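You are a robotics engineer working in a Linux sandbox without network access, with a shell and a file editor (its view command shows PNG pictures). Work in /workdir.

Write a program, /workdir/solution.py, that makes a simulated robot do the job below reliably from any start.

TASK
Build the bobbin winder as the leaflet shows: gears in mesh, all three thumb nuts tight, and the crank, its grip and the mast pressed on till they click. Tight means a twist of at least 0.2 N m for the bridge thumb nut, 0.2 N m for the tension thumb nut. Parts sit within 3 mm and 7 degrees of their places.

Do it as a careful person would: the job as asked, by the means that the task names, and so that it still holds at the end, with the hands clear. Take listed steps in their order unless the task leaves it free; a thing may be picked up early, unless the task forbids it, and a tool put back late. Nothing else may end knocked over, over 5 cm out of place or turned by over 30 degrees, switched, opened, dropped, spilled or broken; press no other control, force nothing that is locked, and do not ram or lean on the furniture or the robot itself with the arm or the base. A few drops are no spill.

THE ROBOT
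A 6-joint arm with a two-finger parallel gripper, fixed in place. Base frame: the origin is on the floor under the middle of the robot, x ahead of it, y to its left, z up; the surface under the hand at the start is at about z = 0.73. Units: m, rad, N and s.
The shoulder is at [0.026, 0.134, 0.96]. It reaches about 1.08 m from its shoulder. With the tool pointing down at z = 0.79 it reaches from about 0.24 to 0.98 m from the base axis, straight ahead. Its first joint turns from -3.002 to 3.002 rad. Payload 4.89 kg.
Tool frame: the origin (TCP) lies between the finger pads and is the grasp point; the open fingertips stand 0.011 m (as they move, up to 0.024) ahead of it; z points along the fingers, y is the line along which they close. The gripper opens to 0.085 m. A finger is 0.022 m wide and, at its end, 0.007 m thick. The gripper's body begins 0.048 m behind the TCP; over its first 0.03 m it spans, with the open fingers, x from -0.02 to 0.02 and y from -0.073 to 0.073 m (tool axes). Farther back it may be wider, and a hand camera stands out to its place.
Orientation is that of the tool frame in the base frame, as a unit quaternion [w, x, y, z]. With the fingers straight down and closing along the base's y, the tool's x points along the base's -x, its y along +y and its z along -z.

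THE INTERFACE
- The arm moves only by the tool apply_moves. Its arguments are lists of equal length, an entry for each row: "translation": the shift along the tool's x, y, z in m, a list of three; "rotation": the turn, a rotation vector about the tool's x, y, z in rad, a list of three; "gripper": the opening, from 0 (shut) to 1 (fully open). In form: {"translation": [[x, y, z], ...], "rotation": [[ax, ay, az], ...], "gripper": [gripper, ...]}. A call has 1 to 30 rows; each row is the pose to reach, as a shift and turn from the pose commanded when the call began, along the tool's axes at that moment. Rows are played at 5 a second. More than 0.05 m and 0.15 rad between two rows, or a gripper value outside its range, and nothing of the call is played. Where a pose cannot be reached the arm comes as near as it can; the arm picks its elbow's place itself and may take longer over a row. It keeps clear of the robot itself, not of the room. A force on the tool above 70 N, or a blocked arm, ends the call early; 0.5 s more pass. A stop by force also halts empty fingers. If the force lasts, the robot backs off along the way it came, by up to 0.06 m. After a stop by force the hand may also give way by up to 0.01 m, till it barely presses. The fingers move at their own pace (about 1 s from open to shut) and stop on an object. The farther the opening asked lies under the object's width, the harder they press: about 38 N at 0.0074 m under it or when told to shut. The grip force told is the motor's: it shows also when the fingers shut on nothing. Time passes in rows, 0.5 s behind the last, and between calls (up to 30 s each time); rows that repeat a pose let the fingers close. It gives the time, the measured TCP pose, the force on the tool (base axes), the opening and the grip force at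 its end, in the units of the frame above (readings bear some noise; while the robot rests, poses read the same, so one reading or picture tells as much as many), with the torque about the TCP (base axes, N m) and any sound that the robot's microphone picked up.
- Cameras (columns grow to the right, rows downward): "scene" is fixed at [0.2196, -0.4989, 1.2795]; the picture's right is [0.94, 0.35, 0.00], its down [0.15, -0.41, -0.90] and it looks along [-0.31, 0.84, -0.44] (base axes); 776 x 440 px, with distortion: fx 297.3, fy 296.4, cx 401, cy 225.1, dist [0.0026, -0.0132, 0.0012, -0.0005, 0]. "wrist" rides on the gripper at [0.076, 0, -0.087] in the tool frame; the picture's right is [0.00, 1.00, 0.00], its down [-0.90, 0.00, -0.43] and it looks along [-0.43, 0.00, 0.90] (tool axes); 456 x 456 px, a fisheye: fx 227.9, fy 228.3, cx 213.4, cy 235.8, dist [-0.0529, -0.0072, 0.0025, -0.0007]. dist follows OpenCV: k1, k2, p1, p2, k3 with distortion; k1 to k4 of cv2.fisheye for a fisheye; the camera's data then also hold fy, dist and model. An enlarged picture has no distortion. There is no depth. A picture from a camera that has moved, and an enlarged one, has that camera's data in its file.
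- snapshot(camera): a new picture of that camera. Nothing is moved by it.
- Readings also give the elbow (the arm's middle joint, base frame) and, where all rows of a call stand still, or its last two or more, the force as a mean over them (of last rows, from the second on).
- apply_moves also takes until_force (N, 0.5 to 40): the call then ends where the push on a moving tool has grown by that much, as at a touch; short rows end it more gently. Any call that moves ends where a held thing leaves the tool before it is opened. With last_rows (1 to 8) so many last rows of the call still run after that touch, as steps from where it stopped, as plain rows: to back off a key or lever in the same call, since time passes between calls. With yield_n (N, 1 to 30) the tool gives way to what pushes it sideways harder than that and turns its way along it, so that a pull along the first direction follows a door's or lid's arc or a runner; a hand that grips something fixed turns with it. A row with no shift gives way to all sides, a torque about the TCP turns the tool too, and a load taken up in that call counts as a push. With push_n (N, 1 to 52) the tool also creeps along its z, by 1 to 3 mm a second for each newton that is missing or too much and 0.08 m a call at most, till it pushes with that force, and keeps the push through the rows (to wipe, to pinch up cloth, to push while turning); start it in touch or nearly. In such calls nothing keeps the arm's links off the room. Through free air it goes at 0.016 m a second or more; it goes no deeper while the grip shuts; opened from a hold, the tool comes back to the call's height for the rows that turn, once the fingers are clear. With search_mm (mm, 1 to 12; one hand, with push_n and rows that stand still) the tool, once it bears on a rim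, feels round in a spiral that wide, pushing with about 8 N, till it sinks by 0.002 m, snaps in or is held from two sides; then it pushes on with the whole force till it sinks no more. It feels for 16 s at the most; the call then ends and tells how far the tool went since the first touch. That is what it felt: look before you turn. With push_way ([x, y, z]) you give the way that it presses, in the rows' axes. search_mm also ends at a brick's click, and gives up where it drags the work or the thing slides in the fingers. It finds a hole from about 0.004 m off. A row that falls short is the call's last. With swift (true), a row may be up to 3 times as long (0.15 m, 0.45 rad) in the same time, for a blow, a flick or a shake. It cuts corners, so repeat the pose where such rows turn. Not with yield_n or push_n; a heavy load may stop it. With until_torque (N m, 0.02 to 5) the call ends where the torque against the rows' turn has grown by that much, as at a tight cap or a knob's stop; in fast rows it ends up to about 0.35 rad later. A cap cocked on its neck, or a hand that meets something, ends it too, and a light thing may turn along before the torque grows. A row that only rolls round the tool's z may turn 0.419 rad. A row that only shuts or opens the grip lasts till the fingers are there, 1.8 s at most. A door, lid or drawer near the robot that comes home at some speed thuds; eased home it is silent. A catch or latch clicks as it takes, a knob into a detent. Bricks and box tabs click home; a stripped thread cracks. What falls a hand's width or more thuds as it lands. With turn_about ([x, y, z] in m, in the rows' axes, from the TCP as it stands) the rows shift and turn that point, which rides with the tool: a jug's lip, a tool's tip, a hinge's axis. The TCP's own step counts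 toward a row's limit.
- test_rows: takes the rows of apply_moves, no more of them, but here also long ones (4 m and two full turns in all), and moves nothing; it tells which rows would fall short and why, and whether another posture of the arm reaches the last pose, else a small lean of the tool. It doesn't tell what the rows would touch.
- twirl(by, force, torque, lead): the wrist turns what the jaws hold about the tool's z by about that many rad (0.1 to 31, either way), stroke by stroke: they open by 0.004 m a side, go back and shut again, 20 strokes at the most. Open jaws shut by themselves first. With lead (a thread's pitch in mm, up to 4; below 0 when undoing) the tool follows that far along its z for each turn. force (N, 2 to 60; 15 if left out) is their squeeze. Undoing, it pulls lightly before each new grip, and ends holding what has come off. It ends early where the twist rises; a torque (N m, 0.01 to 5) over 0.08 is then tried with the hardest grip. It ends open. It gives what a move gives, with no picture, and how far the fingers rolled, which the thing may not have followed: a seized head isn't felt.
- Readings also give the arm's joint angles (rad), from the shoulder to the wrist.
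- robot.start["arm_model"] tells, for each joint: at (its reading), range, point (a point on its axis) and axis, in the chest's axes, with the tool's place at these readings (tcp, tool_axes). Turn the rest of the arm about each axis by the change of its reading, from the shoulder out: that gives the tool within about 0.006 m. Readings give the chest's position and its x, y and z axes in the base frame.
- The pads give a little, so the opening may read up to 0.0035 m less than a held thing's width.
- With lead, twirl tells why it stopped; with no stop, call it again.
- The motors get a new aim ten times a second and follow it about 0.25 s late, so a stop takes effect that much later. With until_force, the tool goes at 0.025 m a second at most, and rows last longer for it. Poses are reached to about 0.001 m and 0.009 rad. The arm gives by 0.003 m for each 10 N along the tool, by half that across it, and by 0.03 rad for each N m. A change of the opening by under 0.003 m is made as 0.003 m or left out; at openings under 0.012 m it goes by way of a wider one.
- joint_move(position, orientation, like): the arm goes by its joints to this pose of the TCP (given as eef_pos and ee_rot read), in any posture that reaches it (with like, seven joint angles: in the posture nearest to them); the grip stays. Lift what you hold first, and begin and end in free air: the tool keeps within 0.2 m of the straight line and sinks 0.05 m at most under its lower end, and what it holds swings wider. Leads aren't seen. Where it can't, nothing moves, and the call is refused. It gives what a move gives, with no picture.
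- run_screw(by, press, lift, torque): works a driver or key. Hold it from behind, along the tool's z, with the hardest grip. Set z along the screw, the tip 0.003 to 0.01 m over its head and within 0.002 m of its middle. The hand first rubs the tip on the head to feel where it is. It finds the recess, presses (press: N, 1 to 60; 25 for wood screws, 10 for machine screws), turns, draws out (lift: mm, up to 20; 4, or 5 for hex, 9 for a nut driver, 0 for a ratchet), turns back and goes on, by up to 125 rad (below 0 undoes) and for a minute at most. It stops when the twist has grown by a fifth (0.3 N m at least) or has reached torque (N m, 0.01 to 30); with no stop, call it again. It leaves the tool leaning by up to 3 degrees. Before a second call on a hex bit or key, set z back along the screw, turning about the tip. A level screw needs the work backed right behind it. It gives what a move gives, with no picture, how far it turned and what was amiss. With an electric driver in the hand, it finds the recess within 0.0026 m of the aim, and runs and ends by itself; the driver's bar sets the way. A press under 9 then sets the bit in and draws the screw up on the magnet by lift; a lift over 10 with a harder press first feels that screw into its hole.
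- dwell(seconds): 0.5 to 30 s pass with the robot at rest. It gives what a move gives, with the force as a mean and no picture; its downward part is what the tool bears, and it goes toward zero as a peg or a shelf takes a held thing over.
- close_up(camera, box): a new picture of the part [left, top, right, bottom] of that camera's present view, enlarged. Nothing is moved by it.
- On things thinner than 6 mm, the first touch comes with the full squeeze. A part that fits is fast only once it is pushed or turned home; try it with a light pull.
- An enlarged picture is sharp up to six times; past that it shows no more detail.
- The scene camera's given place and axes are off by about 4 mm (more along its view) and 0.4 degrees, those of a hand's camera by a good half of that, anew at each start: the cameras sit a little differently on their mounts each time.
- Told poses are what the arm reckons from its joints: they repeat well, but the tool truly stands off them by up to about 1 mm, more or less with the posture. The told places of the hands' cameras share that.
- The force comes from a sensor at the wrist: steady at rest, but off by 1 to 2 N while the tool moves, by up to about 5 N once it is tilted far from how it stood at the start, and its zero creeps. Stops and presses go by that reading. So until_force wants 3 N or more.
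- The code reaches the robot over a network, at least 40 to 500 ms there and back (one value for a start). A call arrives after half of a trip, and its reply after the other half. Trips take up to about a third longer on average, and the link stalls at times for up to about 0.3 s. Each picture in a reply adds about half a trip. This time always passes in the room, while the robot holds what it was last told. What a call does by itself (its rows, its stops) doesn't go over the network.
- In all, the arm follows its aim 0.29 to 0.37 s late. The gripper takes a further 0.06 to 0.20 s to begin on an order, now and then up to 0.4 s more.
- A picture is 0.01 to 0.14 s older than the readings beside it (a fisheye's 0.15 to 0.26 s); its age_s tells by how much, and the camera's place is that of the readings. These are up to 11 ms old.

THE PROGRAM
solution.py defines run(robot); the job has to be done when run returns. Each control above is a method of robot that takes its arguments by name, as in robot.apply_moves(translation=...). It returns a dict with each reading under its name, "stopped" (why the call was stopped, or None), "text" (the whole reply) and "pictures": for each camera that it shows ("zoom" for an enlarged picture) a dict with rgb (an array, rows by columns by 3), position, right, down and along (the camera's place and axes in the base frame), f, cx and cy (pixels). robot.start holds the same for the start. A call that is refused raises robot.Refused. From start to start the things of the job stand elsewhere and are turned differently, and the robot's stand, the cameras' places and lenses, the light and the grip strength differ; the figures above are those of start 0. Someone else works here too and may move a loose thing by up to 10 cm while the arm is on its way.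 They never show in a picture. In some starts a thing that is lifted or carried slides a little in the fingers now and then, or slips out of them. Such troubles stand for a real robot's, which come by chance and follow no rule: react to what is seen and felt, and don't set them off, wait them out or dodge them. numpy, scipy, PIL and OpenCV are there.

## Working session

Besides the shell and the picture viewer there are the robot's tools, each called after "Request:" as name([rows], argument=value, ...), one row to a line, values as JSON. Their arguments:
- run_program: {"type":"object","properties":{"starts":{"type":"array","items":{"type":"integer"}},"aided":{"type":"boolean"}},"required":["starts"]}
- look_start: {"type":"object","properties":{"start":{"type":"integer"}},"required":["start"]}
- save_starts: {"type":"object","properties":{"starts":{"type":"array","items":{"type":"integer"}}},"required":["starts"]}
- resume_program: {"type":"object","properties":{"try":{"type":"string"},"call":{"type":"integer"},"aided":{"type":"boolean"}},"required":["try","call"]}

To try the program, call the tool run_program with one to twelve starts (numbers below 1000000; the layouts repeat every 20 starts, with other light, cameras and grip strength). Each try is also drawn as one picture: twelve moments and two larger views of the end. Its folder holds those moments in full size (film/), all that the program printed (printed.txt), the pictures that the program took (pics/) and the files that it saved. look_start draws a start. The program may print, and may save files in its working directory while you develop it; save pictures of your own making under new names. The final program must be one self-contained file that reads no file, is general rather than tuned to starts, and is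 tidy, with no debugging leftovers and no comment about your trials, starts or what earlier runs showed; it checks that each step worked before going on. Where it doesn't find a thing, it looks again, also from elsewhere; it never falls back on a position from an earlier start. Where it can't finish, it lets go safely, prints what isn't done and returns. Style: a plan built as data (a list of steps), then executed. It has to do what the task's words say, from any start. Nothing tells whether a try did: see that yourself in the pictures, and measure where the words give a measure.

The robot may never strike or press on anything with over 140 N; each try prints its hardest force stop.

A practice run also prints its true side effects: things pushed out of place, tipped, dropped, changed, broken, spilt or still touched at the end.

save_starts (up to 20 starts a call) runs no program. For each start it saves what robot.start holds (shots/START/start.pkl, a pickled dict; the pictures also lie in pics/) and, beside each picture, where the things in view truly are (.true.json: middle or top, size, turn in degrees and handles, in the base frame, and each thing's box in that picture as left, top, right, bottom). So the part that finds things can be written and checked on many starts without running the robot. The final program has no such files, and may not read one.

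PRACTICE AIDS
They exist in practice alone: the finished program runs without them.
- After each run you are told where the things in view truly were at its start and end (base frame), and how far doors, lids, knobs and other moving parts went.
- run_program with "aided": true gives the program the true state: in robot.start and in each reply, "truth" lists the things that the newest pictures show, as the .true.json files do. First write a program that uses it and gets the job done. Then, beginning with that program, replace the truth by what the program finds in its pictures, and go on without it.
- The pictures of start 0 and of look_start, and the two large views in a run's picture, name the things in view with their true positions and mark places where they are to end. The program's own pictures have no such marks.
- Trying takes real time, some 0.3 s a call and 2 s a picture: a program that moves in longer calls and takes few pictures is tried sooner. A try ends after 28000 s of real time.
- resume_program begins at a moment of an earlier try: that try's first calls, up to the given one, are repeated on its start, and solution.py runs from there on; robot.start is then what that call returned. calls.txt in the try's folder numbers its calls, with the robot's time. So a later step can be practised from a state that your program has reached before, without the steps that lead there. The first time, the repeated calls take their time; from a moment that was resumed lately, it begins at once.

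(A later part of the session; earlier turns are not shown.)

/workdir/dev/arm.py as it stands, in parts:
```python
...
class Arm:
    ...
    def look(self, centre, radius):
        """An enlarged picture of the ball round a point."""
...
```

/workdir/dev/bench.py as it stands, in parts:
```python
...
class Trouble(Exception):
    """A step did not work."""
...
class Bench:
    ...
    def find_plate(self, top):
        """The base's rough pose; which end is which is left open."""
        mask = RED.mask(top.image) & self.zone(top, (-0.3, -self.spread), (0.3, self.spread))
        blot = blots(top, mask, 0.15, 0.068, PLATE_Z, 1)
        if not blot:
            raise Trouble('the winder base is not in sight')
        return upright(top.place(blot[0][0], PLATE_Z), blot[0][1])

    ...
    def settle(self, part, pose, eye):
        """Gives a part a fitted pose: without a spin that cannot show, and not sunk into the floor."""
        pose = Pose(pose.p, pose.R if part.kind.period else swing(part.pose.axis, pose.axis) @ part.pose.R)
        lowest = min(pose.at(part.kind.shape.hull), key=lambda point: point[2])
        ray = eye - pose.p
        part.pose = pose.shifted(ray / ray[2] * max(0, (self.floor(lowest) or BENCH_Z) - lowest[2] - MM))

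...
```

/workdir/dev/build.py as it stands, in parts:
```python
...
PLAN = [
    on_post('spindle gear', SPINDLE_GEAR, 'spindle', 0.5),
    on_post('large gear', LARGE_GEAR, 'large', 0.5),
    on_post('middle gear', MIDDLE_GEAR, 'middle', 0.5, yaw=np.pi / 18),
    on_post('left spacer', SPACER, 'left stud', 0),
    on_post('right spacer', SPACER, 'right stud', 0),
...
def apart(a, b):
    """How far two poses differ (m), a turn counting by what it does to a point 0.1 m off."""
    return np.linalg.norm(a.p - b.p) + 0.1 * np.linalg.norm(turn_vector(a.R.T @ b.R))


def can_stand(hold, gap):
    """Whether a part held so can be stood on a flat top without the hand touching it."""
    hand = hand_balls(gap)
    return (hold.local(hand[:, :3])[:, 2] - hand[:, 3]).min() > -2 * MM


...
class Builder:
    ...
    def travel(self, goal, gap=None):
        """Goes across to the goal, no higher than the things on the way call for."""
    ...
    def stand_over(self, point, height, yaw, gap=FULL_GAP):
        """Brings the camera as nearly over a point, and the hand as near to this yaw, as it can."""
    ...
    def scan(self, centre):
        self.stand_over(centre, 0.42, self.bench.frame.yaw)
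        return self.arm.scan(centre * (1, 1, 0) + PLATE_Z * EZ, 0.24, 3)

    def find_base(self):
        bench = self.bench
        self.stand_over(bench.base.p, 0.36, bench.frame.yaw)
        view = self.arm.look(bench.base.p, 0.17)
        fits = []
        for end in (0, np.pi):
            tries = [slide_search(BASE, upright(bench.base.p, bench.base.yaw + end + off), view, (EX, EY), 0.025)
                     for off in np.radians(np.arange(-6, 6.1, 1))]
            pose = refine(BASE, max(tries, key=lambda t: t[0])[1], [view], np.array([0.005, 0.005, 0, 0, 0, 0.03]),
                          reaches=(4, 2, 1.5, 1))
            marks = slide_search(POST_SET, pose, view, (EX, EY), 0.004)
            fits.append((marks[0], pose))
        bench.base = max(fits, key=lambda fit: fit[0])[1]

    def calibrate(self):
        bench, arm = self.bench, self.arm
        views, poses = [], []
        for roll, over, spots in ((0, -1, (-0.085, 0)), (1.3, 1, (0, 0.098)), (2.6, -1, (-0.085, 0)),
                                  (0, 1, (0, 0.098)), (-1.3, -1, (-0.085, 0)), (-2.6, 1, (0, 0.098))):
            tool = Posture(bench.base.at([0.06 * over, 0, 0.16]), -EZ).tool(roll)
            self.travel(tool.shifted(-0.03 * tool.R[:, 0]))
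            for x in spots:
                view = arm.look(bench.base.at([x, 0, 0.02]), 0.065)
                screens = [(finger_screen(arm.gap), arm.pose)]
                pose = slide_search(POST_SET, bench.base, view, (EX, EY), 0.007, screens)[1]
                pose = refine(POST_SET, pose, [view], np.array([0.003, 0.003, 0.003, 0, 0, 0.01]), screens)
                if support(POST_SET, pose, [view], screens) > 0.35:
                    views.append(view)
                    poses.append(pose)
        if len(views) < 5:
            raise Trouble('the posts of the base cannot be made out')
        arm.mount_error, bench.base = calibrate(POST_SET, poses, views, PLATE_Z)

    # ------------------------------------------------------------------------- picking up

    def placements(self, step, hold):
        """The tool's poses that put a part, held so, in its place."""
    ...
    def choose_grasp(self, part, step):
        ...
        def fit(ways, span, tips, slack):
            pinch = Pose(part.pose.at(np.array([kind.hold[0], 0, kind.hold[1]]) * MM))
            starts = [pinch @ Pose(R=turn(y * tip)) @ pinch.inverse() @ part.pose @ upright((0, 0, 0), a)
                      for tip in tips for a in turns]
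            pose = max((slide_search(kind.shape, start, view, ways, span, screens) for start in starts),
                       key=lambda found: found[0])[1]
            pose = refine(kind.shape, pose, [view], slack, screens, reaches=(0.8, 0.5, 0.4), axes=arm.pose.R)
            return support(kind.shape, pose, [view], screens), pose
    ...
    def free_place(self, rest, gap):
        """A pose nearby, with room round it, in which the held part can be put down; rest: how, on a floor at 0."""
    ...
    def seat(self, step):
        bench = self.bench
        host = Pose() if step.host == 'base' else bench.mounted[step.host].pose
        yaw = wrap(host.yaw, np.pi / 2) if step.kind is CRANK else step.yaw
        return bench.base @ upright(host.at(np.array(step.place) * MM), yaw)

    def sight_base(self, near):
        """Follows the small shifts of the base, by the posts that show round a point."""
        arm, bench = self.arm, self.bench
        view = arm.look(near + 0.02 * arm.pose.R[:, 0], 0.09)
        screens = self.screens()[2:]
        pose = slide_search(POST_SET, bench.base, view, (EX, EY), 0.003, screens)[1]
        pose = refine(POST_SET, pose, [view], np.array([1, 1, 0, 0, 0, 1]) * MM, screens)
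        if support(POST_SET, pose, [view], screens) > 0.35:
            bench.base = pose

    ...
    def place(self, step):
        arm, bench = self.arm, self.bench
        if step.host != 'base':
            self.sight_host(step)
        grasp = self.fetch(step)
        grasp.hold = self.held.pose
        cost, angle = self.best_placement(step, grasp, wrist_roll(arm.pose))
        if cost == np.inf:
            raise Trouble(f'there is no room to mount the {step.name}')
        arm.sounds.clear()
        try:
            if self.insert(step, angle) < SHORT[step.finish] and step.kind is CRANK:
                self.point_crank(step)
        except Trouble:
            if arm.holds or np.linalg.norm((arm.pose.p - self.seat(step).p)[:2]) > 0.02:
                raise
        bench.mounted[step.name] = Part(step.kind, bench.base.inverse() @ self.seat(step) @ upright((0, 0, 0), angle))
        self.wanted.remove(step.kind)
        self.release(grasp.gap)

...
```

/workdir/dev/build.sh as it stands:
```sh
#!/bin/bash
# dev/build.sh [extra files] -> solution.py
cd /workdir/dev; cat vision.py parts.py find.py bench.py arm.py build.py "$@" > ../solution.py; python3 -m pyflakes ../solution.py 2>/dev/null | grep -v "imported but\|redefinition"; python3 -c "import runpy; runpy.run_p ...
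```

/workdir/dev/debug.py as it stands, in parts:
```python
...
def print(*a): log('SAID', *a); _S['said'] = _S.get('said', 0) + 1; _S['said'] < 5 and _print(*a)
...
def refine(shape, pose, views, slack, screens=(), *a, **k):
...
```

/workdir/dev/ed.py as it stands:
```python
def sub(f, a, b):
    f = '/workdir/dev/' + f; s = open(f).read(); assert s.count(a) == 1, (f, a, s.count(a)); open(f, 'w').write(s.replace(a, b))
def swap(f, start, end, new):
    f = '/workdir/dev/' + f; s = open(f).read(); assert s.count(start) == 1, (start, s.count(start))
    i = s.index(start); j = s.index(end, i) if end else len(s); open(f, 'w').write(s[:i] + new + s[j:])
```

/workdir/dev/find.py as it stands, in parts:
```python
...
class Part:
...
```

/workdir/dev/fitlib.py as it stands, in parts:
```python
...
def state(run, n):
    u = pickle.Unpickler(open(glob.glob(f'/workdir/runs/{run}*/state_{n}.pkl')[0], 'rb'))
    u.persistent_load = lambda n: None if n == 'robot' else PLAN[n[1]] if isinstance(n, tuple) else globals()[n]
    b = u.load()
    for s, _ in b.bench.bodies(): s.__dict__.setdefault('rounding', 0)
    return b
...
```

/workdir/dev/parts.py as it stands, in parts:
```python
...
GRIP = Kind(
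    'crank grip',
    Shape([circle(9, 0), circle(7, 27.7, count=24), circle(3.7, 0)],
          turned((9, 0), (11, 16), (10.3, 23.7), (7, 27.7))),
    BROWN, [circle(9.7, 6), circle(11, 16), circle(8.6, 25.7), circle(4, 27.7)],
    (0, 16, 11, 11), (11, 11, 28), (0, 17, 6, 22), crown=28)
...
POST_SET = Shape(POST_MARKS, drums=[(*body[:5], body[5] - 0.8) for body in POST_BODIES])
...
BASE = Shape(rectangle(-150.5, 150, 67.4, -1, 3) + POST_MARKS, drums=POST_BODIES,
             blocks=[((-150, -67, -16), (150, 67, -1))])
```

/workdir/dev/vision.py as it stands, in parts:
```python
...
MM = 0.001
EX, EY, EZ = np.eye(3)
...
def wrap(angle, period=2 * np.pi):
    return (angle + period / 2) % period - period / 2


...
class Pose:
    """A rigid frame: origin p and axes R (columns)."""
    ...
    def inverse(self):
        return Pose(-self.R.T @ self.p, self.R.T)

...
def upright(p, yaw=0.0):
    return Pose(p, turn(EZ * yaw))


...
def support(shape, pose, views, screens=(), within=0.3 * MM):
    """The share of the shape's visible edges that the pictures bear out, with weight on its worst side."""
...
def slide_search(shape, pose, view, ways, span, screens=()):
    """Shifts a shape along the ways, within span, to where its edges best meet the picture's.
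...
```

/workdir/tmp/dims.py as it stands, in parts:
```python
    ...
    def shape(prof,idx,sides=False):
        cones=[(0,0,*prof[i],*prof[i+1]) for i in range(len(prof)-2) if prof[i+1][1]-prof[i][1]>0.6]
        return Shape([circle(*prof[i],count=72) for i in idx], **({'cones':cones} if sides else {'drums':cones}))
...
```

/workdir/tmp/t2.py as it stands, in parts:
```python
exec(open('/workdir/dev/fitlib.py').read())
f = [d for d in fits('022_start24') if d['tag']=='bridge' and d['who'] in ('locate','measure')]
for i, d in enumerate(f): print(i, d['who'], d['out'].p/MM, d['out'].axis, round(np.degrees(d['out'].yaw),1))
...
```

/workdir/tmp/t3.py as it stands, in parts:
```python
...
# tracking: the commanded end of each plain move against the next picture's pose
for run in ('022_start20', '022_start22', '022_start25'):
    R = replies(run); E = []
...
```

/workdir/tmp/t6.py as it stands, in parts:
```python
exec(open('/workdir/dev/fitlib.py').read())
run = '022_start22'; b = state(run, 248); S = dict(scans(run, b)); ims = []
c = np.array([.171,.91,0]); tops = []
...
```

```bash
cd /workdir; cat dev/bench.py dev/debug.py dev/fitlib.py dev/lg.sh dev/ed.py dev/resume.sh
```

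```text
# ----------------------------------------------------------------------------- the bench

class Trouble(Exception):
    """A step did not work."""


SURE, LIKELY = 0.45, 0.15       # likeness of a part that needs no second guess, and of one worth a closer look
LEAFLET_LEAN = 0.55
BASKET_HEIGHT, BASKET_WALL = 75, 35
BENCH_TOP = Shape(blocks=[((-5, -1000, -60), (700, 1000, 0))])
FAR = 0.03


def white_balance(top):
    """Gains that give the trays their usual blue."""
    trays = opened(BLUE.mask(top.image), 7) > 0
    return np.array(TRAY_RGB) / np.median(top.image[trays], 0) if trays.any() else np.ones(3)


class Tray:
    def __init__(self, top, outline):
        self.pose, self.half = box_round(top, outline, TRAY_Z)
        (x, y), rim, low, high = self.half / MM, 6, (BENCH_Z - TRAY_Z) / MM, (RIM_Z - TRAY_Z) / MM
        blocks = []
        for side in (-1, 1):
            (x0, x1), (y0, y1) = sorted((side * x, side * (x + rim))), sorted((side * y, side * (y + rim)))
            blocks += [((x0, -y - rim, low), (x1, y + rim, high)), ((-x, y0, low), (x, y1, high))]
        self.bodies = [(Shape(blocks=some), self.pose) for some in (blocks, [((-x, -y, low), (x, y, 0))])]

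    def holds(self, point):
        return (np.abs(self.pose.local(point)[:2]) < self.half).all()


class Bench:
    """What stands where. Its frame lies between the trays, with x towards the leaflet."""

    def __init__(self, top):
        trays = [Tray(top, outline) for outline in patches(opened(BLUE.mask(top.image), 3))[:2]]
        if len(trays) < 2 or min(tray.half.min() for tray in trays) < 0.08:
            raise Trouble('the two trays are not in sight')
        self.trays = sorted(trays, key=lambda tray: bearing(tray.pose.p))
        right, left = (tray.pose.p for tray in self.trays)
        self.frame = upright((right + left) / 2 * (1, 1, 0) + BENCH_Z * EZ, bearing(left - right) - np.pi / 2)
        self.spread = np.linalg.norm(left - right) / 2
        self.front = self.find_front(top)
        self.base = self.find_plate(top)
        self.furniture = self.find_leaflet(top) + self.find_basket(top)
        self.loose, self.refuted, self.rests, self.mounted = [], [], [], {}

    def zone(self, top, low, high):
        rows, columns = np.indices(top.image.shape[:2])
        places = self.frame.local(top.place(np.dstack([columns, rows]), BENCH_Z))[..., :2]
        return ((places > low) & (places < high)).all(-1)

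    def find_front(self, top):
        """A frame on the bench's front edge, with x across the bench."""
        edge = Shape([segment((0, -600, 0), (0, 600, 0), 8)])
        guesses = [self.frame @ upright((-0.21, 0, 0), yaw) for yaw in np.arange(-0.08, 0.08, 0.005)]
        return max((slide_search(edge, guess, top, [guess.R[:, 0]], 0.04) for guess in guesses), key=lambda t: t[0])[1]

    def find_plate(self, top):
        """The base's rough pose; which end is which is left open."""
        mask = RED.mask(top.image) & self.zone(top, (-0.3, -self.spread), (0.3, self.spread))
        blot = blots(top, mask, 0.15, 0.068, PLATE_Z, 1)
        if not blot:
            raise Trouble('the winder base is not in sight')
        return upright(top.place(blot[0][0], PLATE_Z), blot[0][1])

    def find_leaflet(self, top):
        mask = PAPER.mask(top.image) & self.zone(top, (0.1, -self.spread - 0.1), (0.5, self.spread))
        for outline in patches(opened(mask, 3), 1000)[:1]:
            corners = self.frame.local(top.place(cv2.convexHull(outline)[:, 0], BENCH_Z))
            sides = [(a, b) for a, b in zip(corners, np.roll(corners, 1, 0))]
            front = min((s for s in sides if abs(s[0][1] - s[1][1]) > 0.08), key=lambda s: s[0][0] + s[1][0])
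            yaw = wrap(bearing(front[1] - front[0]) + np.pi / 2, np.pi)
            along = upright(front[0], yaw).local(corners)
            ends = along[along[:, 0] < 0.02, 1]
            foot = self.frame @ upright(front[0], yaw) @ Pose((0, (ends.min() + ends.max()) / 2, 0))
            width = max(200, np.ptp(ends) / 2 / MM)
            return [(Shape(blocks=[((-3, -width, -20), (100, width, 325))]),
                     foot @ Pose(R=turn(EY * LEAFLET_LEAN)))]
        return []

    def find_basket(self, top):
        beside = self.spread + 0.1
        mask = RED.mask(top.image) & ~self.zone(top, (-9, -beside), (9, beside)) & self.zone(top, (-0.2, -9), (9, 9))
        for outline in patches(opened(mask, 5), 1000)[:1]:
            middle = self.frame.local(top.place(outline[:, 0], BENCH_Z + 0.03)) / MM
            low, high = np.percentile(middle, (3, 97), axis=0)[:, :2]
            return [(Shape(blocks=[((*(low - BASKET_WALL), 0), (*(high + BASKET_WALL), BASKET_HEIGHT))]), self.frame)]
        return []

    def floor(self, point):
        """The height of what a loose part would lie on at this point; None where none can lie."""
        x, y, _ = self.front.local(point)
        if not (0.006 < x < 0.6 and abs(y) < self.spread + 0.3):
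            return None
        if hidden([point], point + EZ, self.furniture)[0]:
            return None
        if (np.abs(self.base.local(point)[:2]) < (0.15, 0.068)).all():
            decks = [part.pose.p[2] + part.kind.blot[1] * MM for part in self.mounted.values()
                     if part.kind in (LARGE_GEAR, BRIDGE)
                     and hidden([(*point[:2], PLATE_Z)], point + EZ, [(part.kind.shape, self.base @ part.pose)])[0]]
            return PLATE_Z + max(decks, default=0)
        return TRAY_Z if any(tray.holds(point) for tray in self.trays) else BENCH_Z

    def settle(self, part, pose, eye):
        """Gives a part a fitted pose: without a spin that cannot show, and not sunk into the floor."""
        pose = Pose(pose.p, pose.R if part.kind.period else swing(part.pose.axis, pose.axis) @ part.pose.R)
        lowest = min(pose.at(part.kind.shape.hull), key=lambda point: point[2])
        ray = eye - pose.p
        part.pose = pose.shifted(ray / ray[2] * max(0, (self.floor(lowest) or BENCH_Z) - lowest[2] - MM))

    def assembly(self, without=None):
        return [(PLATE, self.base), (POST_SET, self.base)] + [
            (part.kind.shape, self.base @ part.pose) for part in self.mounted.values() if part is not without]

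    def bodies(self, without=None):
        return ([(BENCH_TOP, self.front)] + self.furniture + self.trays[0].bodies + self.trays[1].bodies + self.rests
                + self.assembly(without) + [part.body for part in self.loose if part is not without])

    def clearances(self, cloud, without=None):
        """How far a cloud of balls (x, y, z, radius) keeps from each thing; FAR at the most."""
        gaps = []
        for shape, pose in self.bodies(without):
            local, (low, high) = pose.local(cloud[:, :3]), shape.bounds
            near = (np.maximum(low - local, local - high).max(1) < cloud[:, 3] + FAR)
            gaps.append((shape.distance(local[near]) - cloud[near, 3]).min(initial=FAR))
        return np.array(gaps)

    def take_stock(self, tops, wanted):
        """Adds the likeliest sightings of the wanted kinds (a list) to the loose parts."""
        known, seen, added = list(self.loose), [], []
        screens = self.assembly() + self.furniture + [part.body for part in known]
        kinds = list(dict.fromkeys(wanted))
        for toppled in (False, True):
            seen += [(part, top.pose.p) for kind in kinds for top in tops
                     for part in sightings(kind, top, self.floor, toppled, screens=screens)]
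            left, added = list(wanted), []
            for part, eye in sorted(seen, key=lambda s: -s[0].score * s[0].radius ** 0.3):
                if (part.kind in left and part.score > LIKELY
                        and not any(part.covers(other, eye) or other.covers(part, eye) for other in known + added)
                        and not any(part.kind is other.kind and np.linalg.norm(part.middle - other.middle) < 0.008
                                    for other in self.refuted)):
                    left.remove(part.kind)
                    added.append(part)
            kinds = list(dict.fromkeys(left + [part.kind for part in added if part.score < SURE]))
            screens = screens + [part.body for part in added if part.kind not in kinds]
        self.loose = known + added

    def review(self, top):
        """Forgets the loose parts that a top view shows to be gone."""
        for part in list(self.loose):
            screens = self.assembly() + self.furniture + [other.body for other in self.loose if other is not part]
            hull = part.pose.at(part.kind.shape.hull)
            if top.margin(top.pixels(hull)).min() > 3 and hidden(hull, top.pose.p, screens).mean() < 0.2:
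                pose = slide_search(part.kind.shape, part.pose, top, (EX, EY), 0.003)[1]
                if likeness(part.kind, pose, [top], screens) < LIKELY:
                    self.loose.remove(part)


# ============================================================================= development aids (not in the final program)
import os, sys, traceback, time, pickle
np.set_printoptions(precision=2, suppress=True, linewidth=200)
_S = dict(n=0, tag='survey', truth=[], b=None)
def log(*a):
    _S['f'].write(' '.join(str(x) for x in a) + '\n'); _S['f'].flush()
_print = print
def print(*a): log('SAID', *a); _S['said'] = _S.get('said', 0) + 1; _S['said'] < 5 and _print(*a)
def _p(pose): return f'{pose.p/MM} yaw {np.degrees(pose.yaw):.1f} tilt {np.degrees(pose.tilt):.1f}'
def _overlay(name, view, bodies, screens=()):
    im = cv2.resize(view.image.clip(0, 255).astype('u1'), None, fx=1, fy=1)
    for shape, pose in bodies:
        for q in Trace(view, shape, pose, screens).pixels: im[int(q[1] + .5), int(q[0] + .5)] = (255, 0, 255)
    _S['n'] += 1
    fn = f"o{_S['n']:03d}_{_S['tag'].replace(' ', '_')}_{name}.png"
    cv2.imwrite(fn, im[..., ::-1]); return fn[:4]
def _name(shape):
    for n, v in globals().items():
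        if n.isupper() and (v is shape or getattr(v, 'shape', None) is shape): return n
    return shape.blocks / MM
_refine = refine
def refine(shape, pose, views, slack, screens=(), *a, **k):
    out = _refine(shape, pose, views, slack, screens, *a, **k)
    who = sys._getframe(1).f_code.co_name
    if who not in ('sightings', 'calibrate', 'find_base'):
        fns = [_overlay(who, v, [(shape, out)], screens) for v in views]
        ax = k.get('axes', np.eye(3))
        with open('fits.pkl', 'ab') as f:
            pickle.dump(dict(who=who, tag=_S['tag'], fn=fns[0], shape=_name(shape), start=(pose.p, pose.R), out=(out.p, out.R), axes=ax, slack=slack,
                             views=[(v.image.clip(0, 255).round().astype('u1'), v.lens, v.pose.p, v.pose.R) for v in views],
                             screens=[(_name(sh), w.p, w.R) for sh, w in screens]), f)
        log(f'  {who} {fns[0]} d', (out.p - pose.p) @ ax / MM, 'rot', np.degrees(turn_vector(out.R @ pose.R.T) @ ax),
            'sup', [round(support(shape, out, [v], screens), 2) for v in views], f'z {out.p[2]/MM:.1f}')
    return out
def _wrap(cls, name, after=None, before=None):
    f = getattr(cls, name)
    def g(self, *a, **k):
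        if before: before(self, *a, **k)
        r = f(self, *a, **k)
        if after: after(self, r, *a, **k)
        return r
    setattr(cls, name, g)
import io, base64
def _globals(): return {id(v): n for n, v in globals().items() if isinstance(v, (type, Kind, Shape)) and not n.startswith('_') and getattr(v, '__module__', None) == Pose.__module__}
def _freeze(o):
    names = _globals(); f = io.BytesIO(); p = pickle.Pickler(f)
    p.persistent_id = lambda v: 'robot' if isinstance(v, _Spy) else ('step', PLAN.index(v)) if isinstance(v, Step) and v in PLAN else names.get(id(v))
    p.dump(o); return f.getvalue()
def _thaw(data, robot):
    u = pickle.Unpickler(io.BytesIO(data))
    u.persistent_load = lambda n: robot if n == 'robot' else PLAN[n[1]] if isinstance(n, tuple) else globals()[n]
    return u.load()
def _bare(r): return {k: ({c: {a: b for a, b in p.items() if a != 'rgb'} for c, p in v.items()} if k == 'pictures' else v) for k, v in r.items()}
def _snap(self, step):
    self.__dict__.pop('survey', None)
    self.arm.reply = _bare(self.arm.reply)
    open(f'state_{self.arm.robot.n}.pkl', 'wb').write(_freeze(self))
def _tag(self, step, *a): _snap(self, step); _S['tag'] = step.name; log(f'== {step.name} #{self.arm.robot.n} t={self.arm.reply["clock"]} real {time.time()-_S["t0"]:.0f}')
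_wrap(Builder, 'mount', before=_tag)
_wrap(Builder, 'calibrate', lambda s, r: log('mount', s.arm.mount_error.p / MM, turn_vector(s.arm.mount_error.R) * 1e3, 'base', _p(s.bench.base)))
_wrap(Builder, 'find_base', lambda s, r: log('rough base', _p(s.bench.base)))
_wrap(Builder, 'insert', lambda s, r, step, a: log(f'  left {r/MM:.2f} side', ((s.arm.pose @ s.held.pose).p - s.seat(step).p)[:2] / MM))
_wrap(Builder, 'height', lambda s, r, step: log(f'  height {r/MM:.2f} yaw {np.degrees(s.bench.mounted[step.name].pose.yaw):.1f}'))
_wrap(Builder, 'measure', lambda s, r, part, *a: log(f'  measured {r} {_p(part.pose)} sc {part.score:.2f}'))
_wrap(Builder, 'sight_host', lambda s, r, step: log(f'  host {_p(s.bench.mounted[step.host].pose)}'))
_wrap(Builder, 'sight_held', lambda s, r, **k: log(f'  held', s.held.pose.p / MM, f'tilt {180-np.degrees(s.held.pose.tilt):.1f} yaw {np.degrees(s.held.pose.yaw):.1f} sc {s.held.score:.2f}'))
_wrap(Builder, 'choose_grasp', lambda s, g, part, step: log(f'  grasp {_p(part.pose)} sc {part.score:.2f} cost {g.cost:.2f} gap {g.gap/MM:.0f} pitch {180-np.degrees(g.hold.tilt):.0f} roll {wrist_roll(part.pose @ g.hold.inverse()):.2f}', g.hold.p / MM))
_wrap(Builder, 'set_down', before=lambda s, *a: log('  set down'))
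def _stock(b, r, tops, wanted):
    for t in tops: _overlay('stock', t, [p.body for p in b.loose])
    log('stock', '; '.join(f'{p.kind.name} {p.score:.2f}' + (f'^{np.degrees(p.pose.tilt):.0f}' if p.pose.tilt > 0.1 else '') for p in b.loose), f'[{len(b.loose)}]')
_wrap(Bench, 'take_stock', _stock)
class _Spy:
    def __init__(s, robot): s.r = robot; s.start = robot.start; s.Refused = robot.Refused; s.n = 0
    def __getattr__(s, name):
        def call(**k):
            r = getattr(s.r, name)(**k); s.n += 1
            with open('replies.pkl', 'ab') as f: pickle.dump((s.n, name, k, _bare(r)), f)
            if name not in ('close_up', 'snapshot'):
                extra = [l for l in r['text'].split('\n') if l.split(':')[0] not in ('clock', 'eef_pos', 'ee_rot', 'ft_force', 'ft_torque', 'finger_gap', 'grasp_force', 'joint angles', 'elbow', 'chest position', 'chest axes', 'mean force') and l.strip() and 'joints allow' not in l and not l.startswith('stopped in row')]
                opts = {a: b for a, b in k.items() if a not in ('translation', 'rotation', 'gripper')}
                still = 'translation' in k and np.abs(k['translation']).max() < 1e-4
                if extra or (opts and opts != {'until_force': 6}) or r['stopped'] or still or np.abs(r['ft_force']).max() > 4:
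                    log(f'    #{s.n}', name.replace('apply_moves', ''), ' '.join(f'{a}={b}' for a, b in opts.items()), f"t {r['clock']} z {r['eef_pos'][2]/MM:.1f} gap {r['finger_gap']/MM:.1f} gf {r['grasp_force']} F", np.array(r['ft_force']), 'Tz', r['ft_torque'][2], 'STOP:' if r['stopped'] else '', (r['stopped'] or '').replace('the force on the tool changed by as much as was asked', 'touch').split('; the commanded')[0], '|'.join(extra))
            return r
        return call
_run = run
def run(robot):
    _S['f'] = open('log.txt', 'w'); _S['t0'] = time.time()
    try:
        spy = _Spy(robot)
        if '_RESUME' in globals():
            b = _thaw(base64.b64decode(_RESUME[1]), spy); spy.n = _RESUME[0]; b.arm.__dict__.setdefault('sounds', []); b.arm.__dict__.setdefault('holds', 0.0)
            if '_experiment' in globals(): _experiment(b)
            else: b.survey = lambda: None; w = b.wanted; b.survey = lambda: setattr(b, 'wanted', w); b.execute([s for s in PLAN if s.name not in b.bench.mounted][:globals().get('_COUNT', 99)])
        else:
            _run(spy)
    except Exception:
        log(traceback.format_exc()); print(traceback.format_exc()[-120:])
    log('end', f'real {time.time()-_S["t0"]:.0f}')
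"""offline access to fits.pkl"""
import runpy, pickle, glob, numpy as np, cv2, sys, subprocess
src = ''.join(open(f'/workdir/dev/{n}.py').read() for n in 'vision parts find bench arm build'.split())
exec(compile(src, 'sol', 'exec'), globals())
np.set_printoptions(precision=2, suppress=True, linewidth=200)
def mkview(im, lens, p, R):
    v = View.__new__(View); v.image = im.astype(np.float32); v.lens = lens; v.pose = Pose(p, R); v.size = np.array(im.shape[1::-1]); return v
def mkshape(n):
    if isinstance(n, str):
        g = globals()[n]; return getattr(g, 'shape', g)
    return Shape(blocks=n)
def fits(run):
    out = []
    with open(glob.glob(f'/workdir/runs/{run}*/fits.pkl')[0], 'rb') as f:
        while True:
            try: d = pickle.load(f)
            except EOFError: return out
            d['views'] = [mkview(*v) for v in d['views']]
            d['name'] = d['shape']; d['shape'] = mkshape(d['shape'])
            d['screens'] = [(mkshape(n), Pose(p, R)) for n, p, R in d['screens']]
            d['start'], d['out'] = Pose(*d['start']), Pose(*d['out'])
            out.append(d)
def draw(view, bodies, screens=(), k=2):
    im = cv2.resize(view.image.clip(0, 255).astype('u1'), None, fx=k, fy=k, interpolation=cv2.INTER_CUBIC)
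    for shape, pose in bodies:
        for q in Trace(view, shape, pose, screens).pixels:
            cv2.circle(im, (int((q[0] + .5) * k), int((q[1] + .5) * k)), 1, (255, 0, 255), -1)
    return im[..., ::-1]
def mont(ims, n, path='/workdir/tmp/a.png', width=1700):
    h, w = ims[0].shape[:2]; ims = [cv2.resize(i, (w, h)) for i in ims]
    while len(ims) % n: ims.append(ims[0] * 0)
    m = np.vstack([np.hstack(ims[i:i + n]) for i in range(0, len(ims), n)])
    f = min(1, width / m.shape[1], 1500 / m.shape[0]); cv2.imwrite(path, cv2.resize(m, None, fx=f, fy=f, interpolation=cv2.INTER_AREA))
def tune(make, params, cases, slack=(2,2,0.01,0.01,0.01,50), span=1.2, rounds=2, only=None):
    """cases: [pose, views, screens]; coordinate search on sharp support"""
    slack = np.array(slack) * MM
    def score(params, keep=False):
        shape = make(**params); tot = []
        for c in cases:
            p = refine(shape, c[0], c[1], slack, c[2], reaches=(1.0, 0.5) if keep else (0.5,))
            if keep: c[0] = p
            tot.append(support(shape, p, c[1], c[2], within=0.15 * MM))
        return tot
    print('start', np.array(score(params, True)))
    for r in range(rounds):
        for k in only or params:
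            ds = np.linspace(-span, span, 7) / (1 + 2 * r)
            ss = [np.mean(score({**params, k: params[k] + d})) for d in ds]
            params[k] = round(params[k] + ds[int(np.argmax(ss))], 2)
        print(params, np.array(score(params, True)))
    return params
import io, json
def state(run, n):
    u = pickle.Unpickler(open(glob.glob(f'/workdir/runs/{run}*/state_{n}.pkl')[0], 'rb'))
    u.persistent_load = lambda n: None if n == 'robot' else PLAN[n[1]] if isinstance(n, tuple) else globals()[n]
    b = u.load()
    for s, _ in b.bench.bodies(): s.__dict__.setdefault('rounding', 0)
    return b
def load(f):
    pic = json.load(open(f[:-3] + 'json')); pic['rgb'] = cv2.imread(f)[..., ::-1]; return pic
def pic(run, n): return load(glob.glob(f'/workdir/runs/{run}*/pics/{n:03d}_*.png')[0])
def bodyname(b, i):
    s, p = b.bench.bodies()[i]
    for n, v in globals().items():
        if n.isupper() and (v is s or getattr(v, 'shape', None) is s): return n
    return f'body{i}'
def replies(run):
    out = {}
    with open(glob.glob(f'/workdir/runs/{run}*/replies.pkl')[0], 'rb') as f:
        while True:
            try: n, name, k, r = pickle.load(f); out[n] = (name, k, r)
            except EOFError: return out
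def rpose(r):
    w, x, y, z = r['ee_rot']; return Pose(r['eef_pos'], Rotation.from_quat([x, y, z, w]).as_matrix())
def overview(run):
    f = [f for f in sorted(glob.glob(f'/workdir/runs/{run}*/pics/*wrist.png')) if '000_' not in f][0]; p = load(f); yaw = np.pi/4
    mk = lambda bal: TopView([View(p, told_pose(p), bal)], heading(yaw) * 0.636 + TRAY_Z * EZ, 0.7, 0.0025, yaw - np.pi / 2)
    return mk(white_balance(mk(np.ones(3))))
def scans(run, b):
    R = replies(run); out = []; n = 1
    while n + 8 in R:
        if all(R[n+i][0] == 'close_up' for i in range(9)):
            vs = [View(p, told_pose(p) @ b.arm.mount_error, b.arm.balance) for p in (pic(run, n+i) for i in range(9))]
            c = vs[4].pose; L = vs[4].lens; ray = c.R @ np.r_[(vs[4].size/2 - (L['cx'], L['cy'])) / L['f'], 1]; centre = c.p + ray * (PLATE_Z - c.p[2]) / ray[2]
            out.append((n, TopView(vs, centre, 0.24, 0.08/150, bearing(-(c @ CAMERA_MOUNT.inverse()).R[:, 0])))); n += 8
        n += 1
    return out
import functools
@functools.lru_cache(None)
def _zooms(run):
    R = replies(run); return dict(zip([n for n in R if R[n][0] == 'close_up'], sorted(glob.glob(f'/workdir/runs/{run}*/pics/*_zoom.png'), key=lambda f: int(f.split('/')[-1].split('_')[0]))))
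def pic(run, n): return load(_zooms(run)[n])
#!/bin/bash
# dev/lg.sh run [from-regex] [width] : compact log (V=1 shows the fits)
grep -v "^    [A-Za-z~^]\|^  File" /workdir/runs/$1*/log.txt | sed -n "/${2:-.}/,\$p" | { [ -n "$V" ] && cat || grep -v " sup \["; } | sed 's/  */ /g; s/\[ /[/g; s/ \]/]/g; s/until_force=8 yield_n=2/feel/; s/stopped in row [0-9]*: //; s/|stopped: the twist.*//; s/the twist at the wrist rose to the torque asked for/TWIST/; s/by=31 force=15 torque=0.3 lead=1.0//' | cut -c1-${3:-210}
def sub(f, a, b):
    f = '/workdir/dev/' + f; s = open(f).read(); assert s.count(a) == 1, (f, a, s.count(a)); open(f, 'w').write(s.replace(a, b))
def swap(f, start, end, new):
    f = '/workdir/dev/' + f; s = open(f).read(); assert s.count(start) == 1, (start, s.count(start))
    i = s.index(start); j = s.index(end, i) if end else len(s); open(f, 'w').write(s[:i] + new + s[j:])
#!/bin/bash
# dev/resume.sh RUN CALL [count] [extra file] : solution.py that resumes from that state
cd /workdir; dev/build.sh debug.py $4
python3 - <<P >> solution.py
import base64, glob
print('_RESUME = ($2, %r)' % base64.b64encode(open(glob.glob('runs/$1*/state_$2.pkl')[0], 'rb').read()).decode())
print('_COUNT = ${3:-99}')
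P
```

```bash
cd /workdir; cat > tmp/e.py <<'E'
exec(open('/workdir/dev/ed.py').read())
swap('build.py', "    def find_base(self):", "    def calibrate(self):", '''    def find_base(self):
        """Finds the base from above; while its posts are bare, they tell which end is which."""
        arm, bench = self.arm, self.bench
        self.stand_over(bench.base.p, 0.36, bench.frame.yaw)
        plate = bench.find_plate(arm.scan(bench.base.p, 0.28, 1))
        yaw = bench.base.yaw + wrap(plate.yaw - bench.base.yaw, np.pi)
        view = arm.look(plate.p, 0.17)
        fits = []
        for end in (0,) if bench.mounted else (0, np.pi):
            tries = [slide_search(BASE, upright(plate.p, yaw + end + off), view, (EX, EY), 0.025)
                     for off in np.radians(np.arange(-6, 6.1, 1))]
            pose = refine(BASE, max(tries, key=lambda t: t[0])[1], [view], np.array([0.005, 0.005, 0, 0, 0, 0.03]),
                          reaches=(4, 2, 1.5, 1))
            marks = slide_search(POST_SET, pose, view, (EX, EY), 0.004)
            fits.append((marks[0], pose))
        bench.base = max(fits, key=lambda fit: fit[0])[1]

''')
sub('build.py', '''        """Follows the small shifts of the base, by the posts that show round a point."""''',
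 '''        """Follows the base by the posts that show round a point; seeks it anew if its edges are not there either."""''')
sub('build.py', '''        if support(POST_SET, pose, [view], screens) > 0.35:
            bench.base = pose
''', '''        if support(POST_SET, pose, [view], screens) > 0.35:
            bench.base = pose
        elif support(BASE, bench.base, [view], screens, within=0.6 * MM) < 0.2:
            here, before = arm.pose, bench.base
            self.find_base()
            if apart(before, bench.base) > 0.003:
                raise Trouble('the base has been moved')
            bench.base = before
            self.travel(here)
''')
sub('build.py', '''        except Trouble:
            if arm.holds or np.linalg.norm((arm.pose.p - self.seat(step).p)[:2]) > 0.02:
                raise
''', '''        except Trouble:
            if arm.holds or np.linalg.norm((arm.pose.p - self.seat(step).p)[:2]) > 0.02:
                raise
''')
E
python3 tmp/e.py; dev/build.sh debug.py
cat > tmp/c.py <<'E'
exec(open('/workdir/dev/fitlib.py').read())
import time
for run, n in (('022_start20', 214), ('022_start22', 517), ('022_start24', 189)):
    b = state(run, n); b.bumps = []; b.bench.__dict__.setdefault('rests', [])
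    step = [s for s in PLAN if s.name not in b.bench.mounted][0]
    print(run, step.name)
    for part in b.bench.loose:
        if part.kind in (step.kind, GRIP):
            t = time.time()
            b.bench.settle(part, part.pose, part.pose.p + 0.2 * EZ)
            st = [s for s in PLAN if s.kind is part.kind][0]
            try:
                g = b.choose_grasp(part, st)
            except Exception as e: print(part.kind.name, repr(e)); continue
            print(part.kind.name, part.pose.p / MM, np.degrees(part.pose.tilt), 'cost', g.cost, 'pitch', 180 - np.degrees(g.hold.tilt), can_stand(g.hold, g.gap), time.time() - t)
            b.held = Part(part.kind, g.hold); b.arm.pose = part.pose @ g.hold.inverse(); lo = list(b.bench.loose); b.bench.loose.remove(part)
            kind = part.kind; gap = (kind.hold[3] + 10) * MM
            axes = np.eye(3) if can_stand(g.hold, gap) else part.pose.R
            hull = kind.shape.hull @ axes.T; t = time.time()
            try: print('  free', b.free_place(Pose(-np.r_[hull[:, :2].mean(0), hull[:, 2].min()], axes), gap).p / MM, time.time() - t)
            except Exception as e: print(repr(e))
            b.bench.loose = lo; b.held = None
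E
python3 tmp/c.py
```

```text
022_start20 crank grip
crank grip [593.21 -26.35 745.93] 86.3157052023613 cost 4.522600010663011 pitch 59.999999999999986 True 1.921417474746704
  free [603.92   3.91 737.  ] 0.14258050918579102
022_start22 spring
spring [290.49 630.42 736.99] 0.005011469347646141 cost 2.0419033102961017 pitch 12.000000000000057 True 3.6879234313964844
  free [276.6 631.1 737. ] 0.12906670570373535
022_start24 bridge
crank grip [686.11 152.74 746.34] 87.72082139718327 cost 3.3849356088690565 pitch 59.999999999999986 True 0.3455660343170166
  free [682.77 165.35 737.  ] 0.14883041381835938
```

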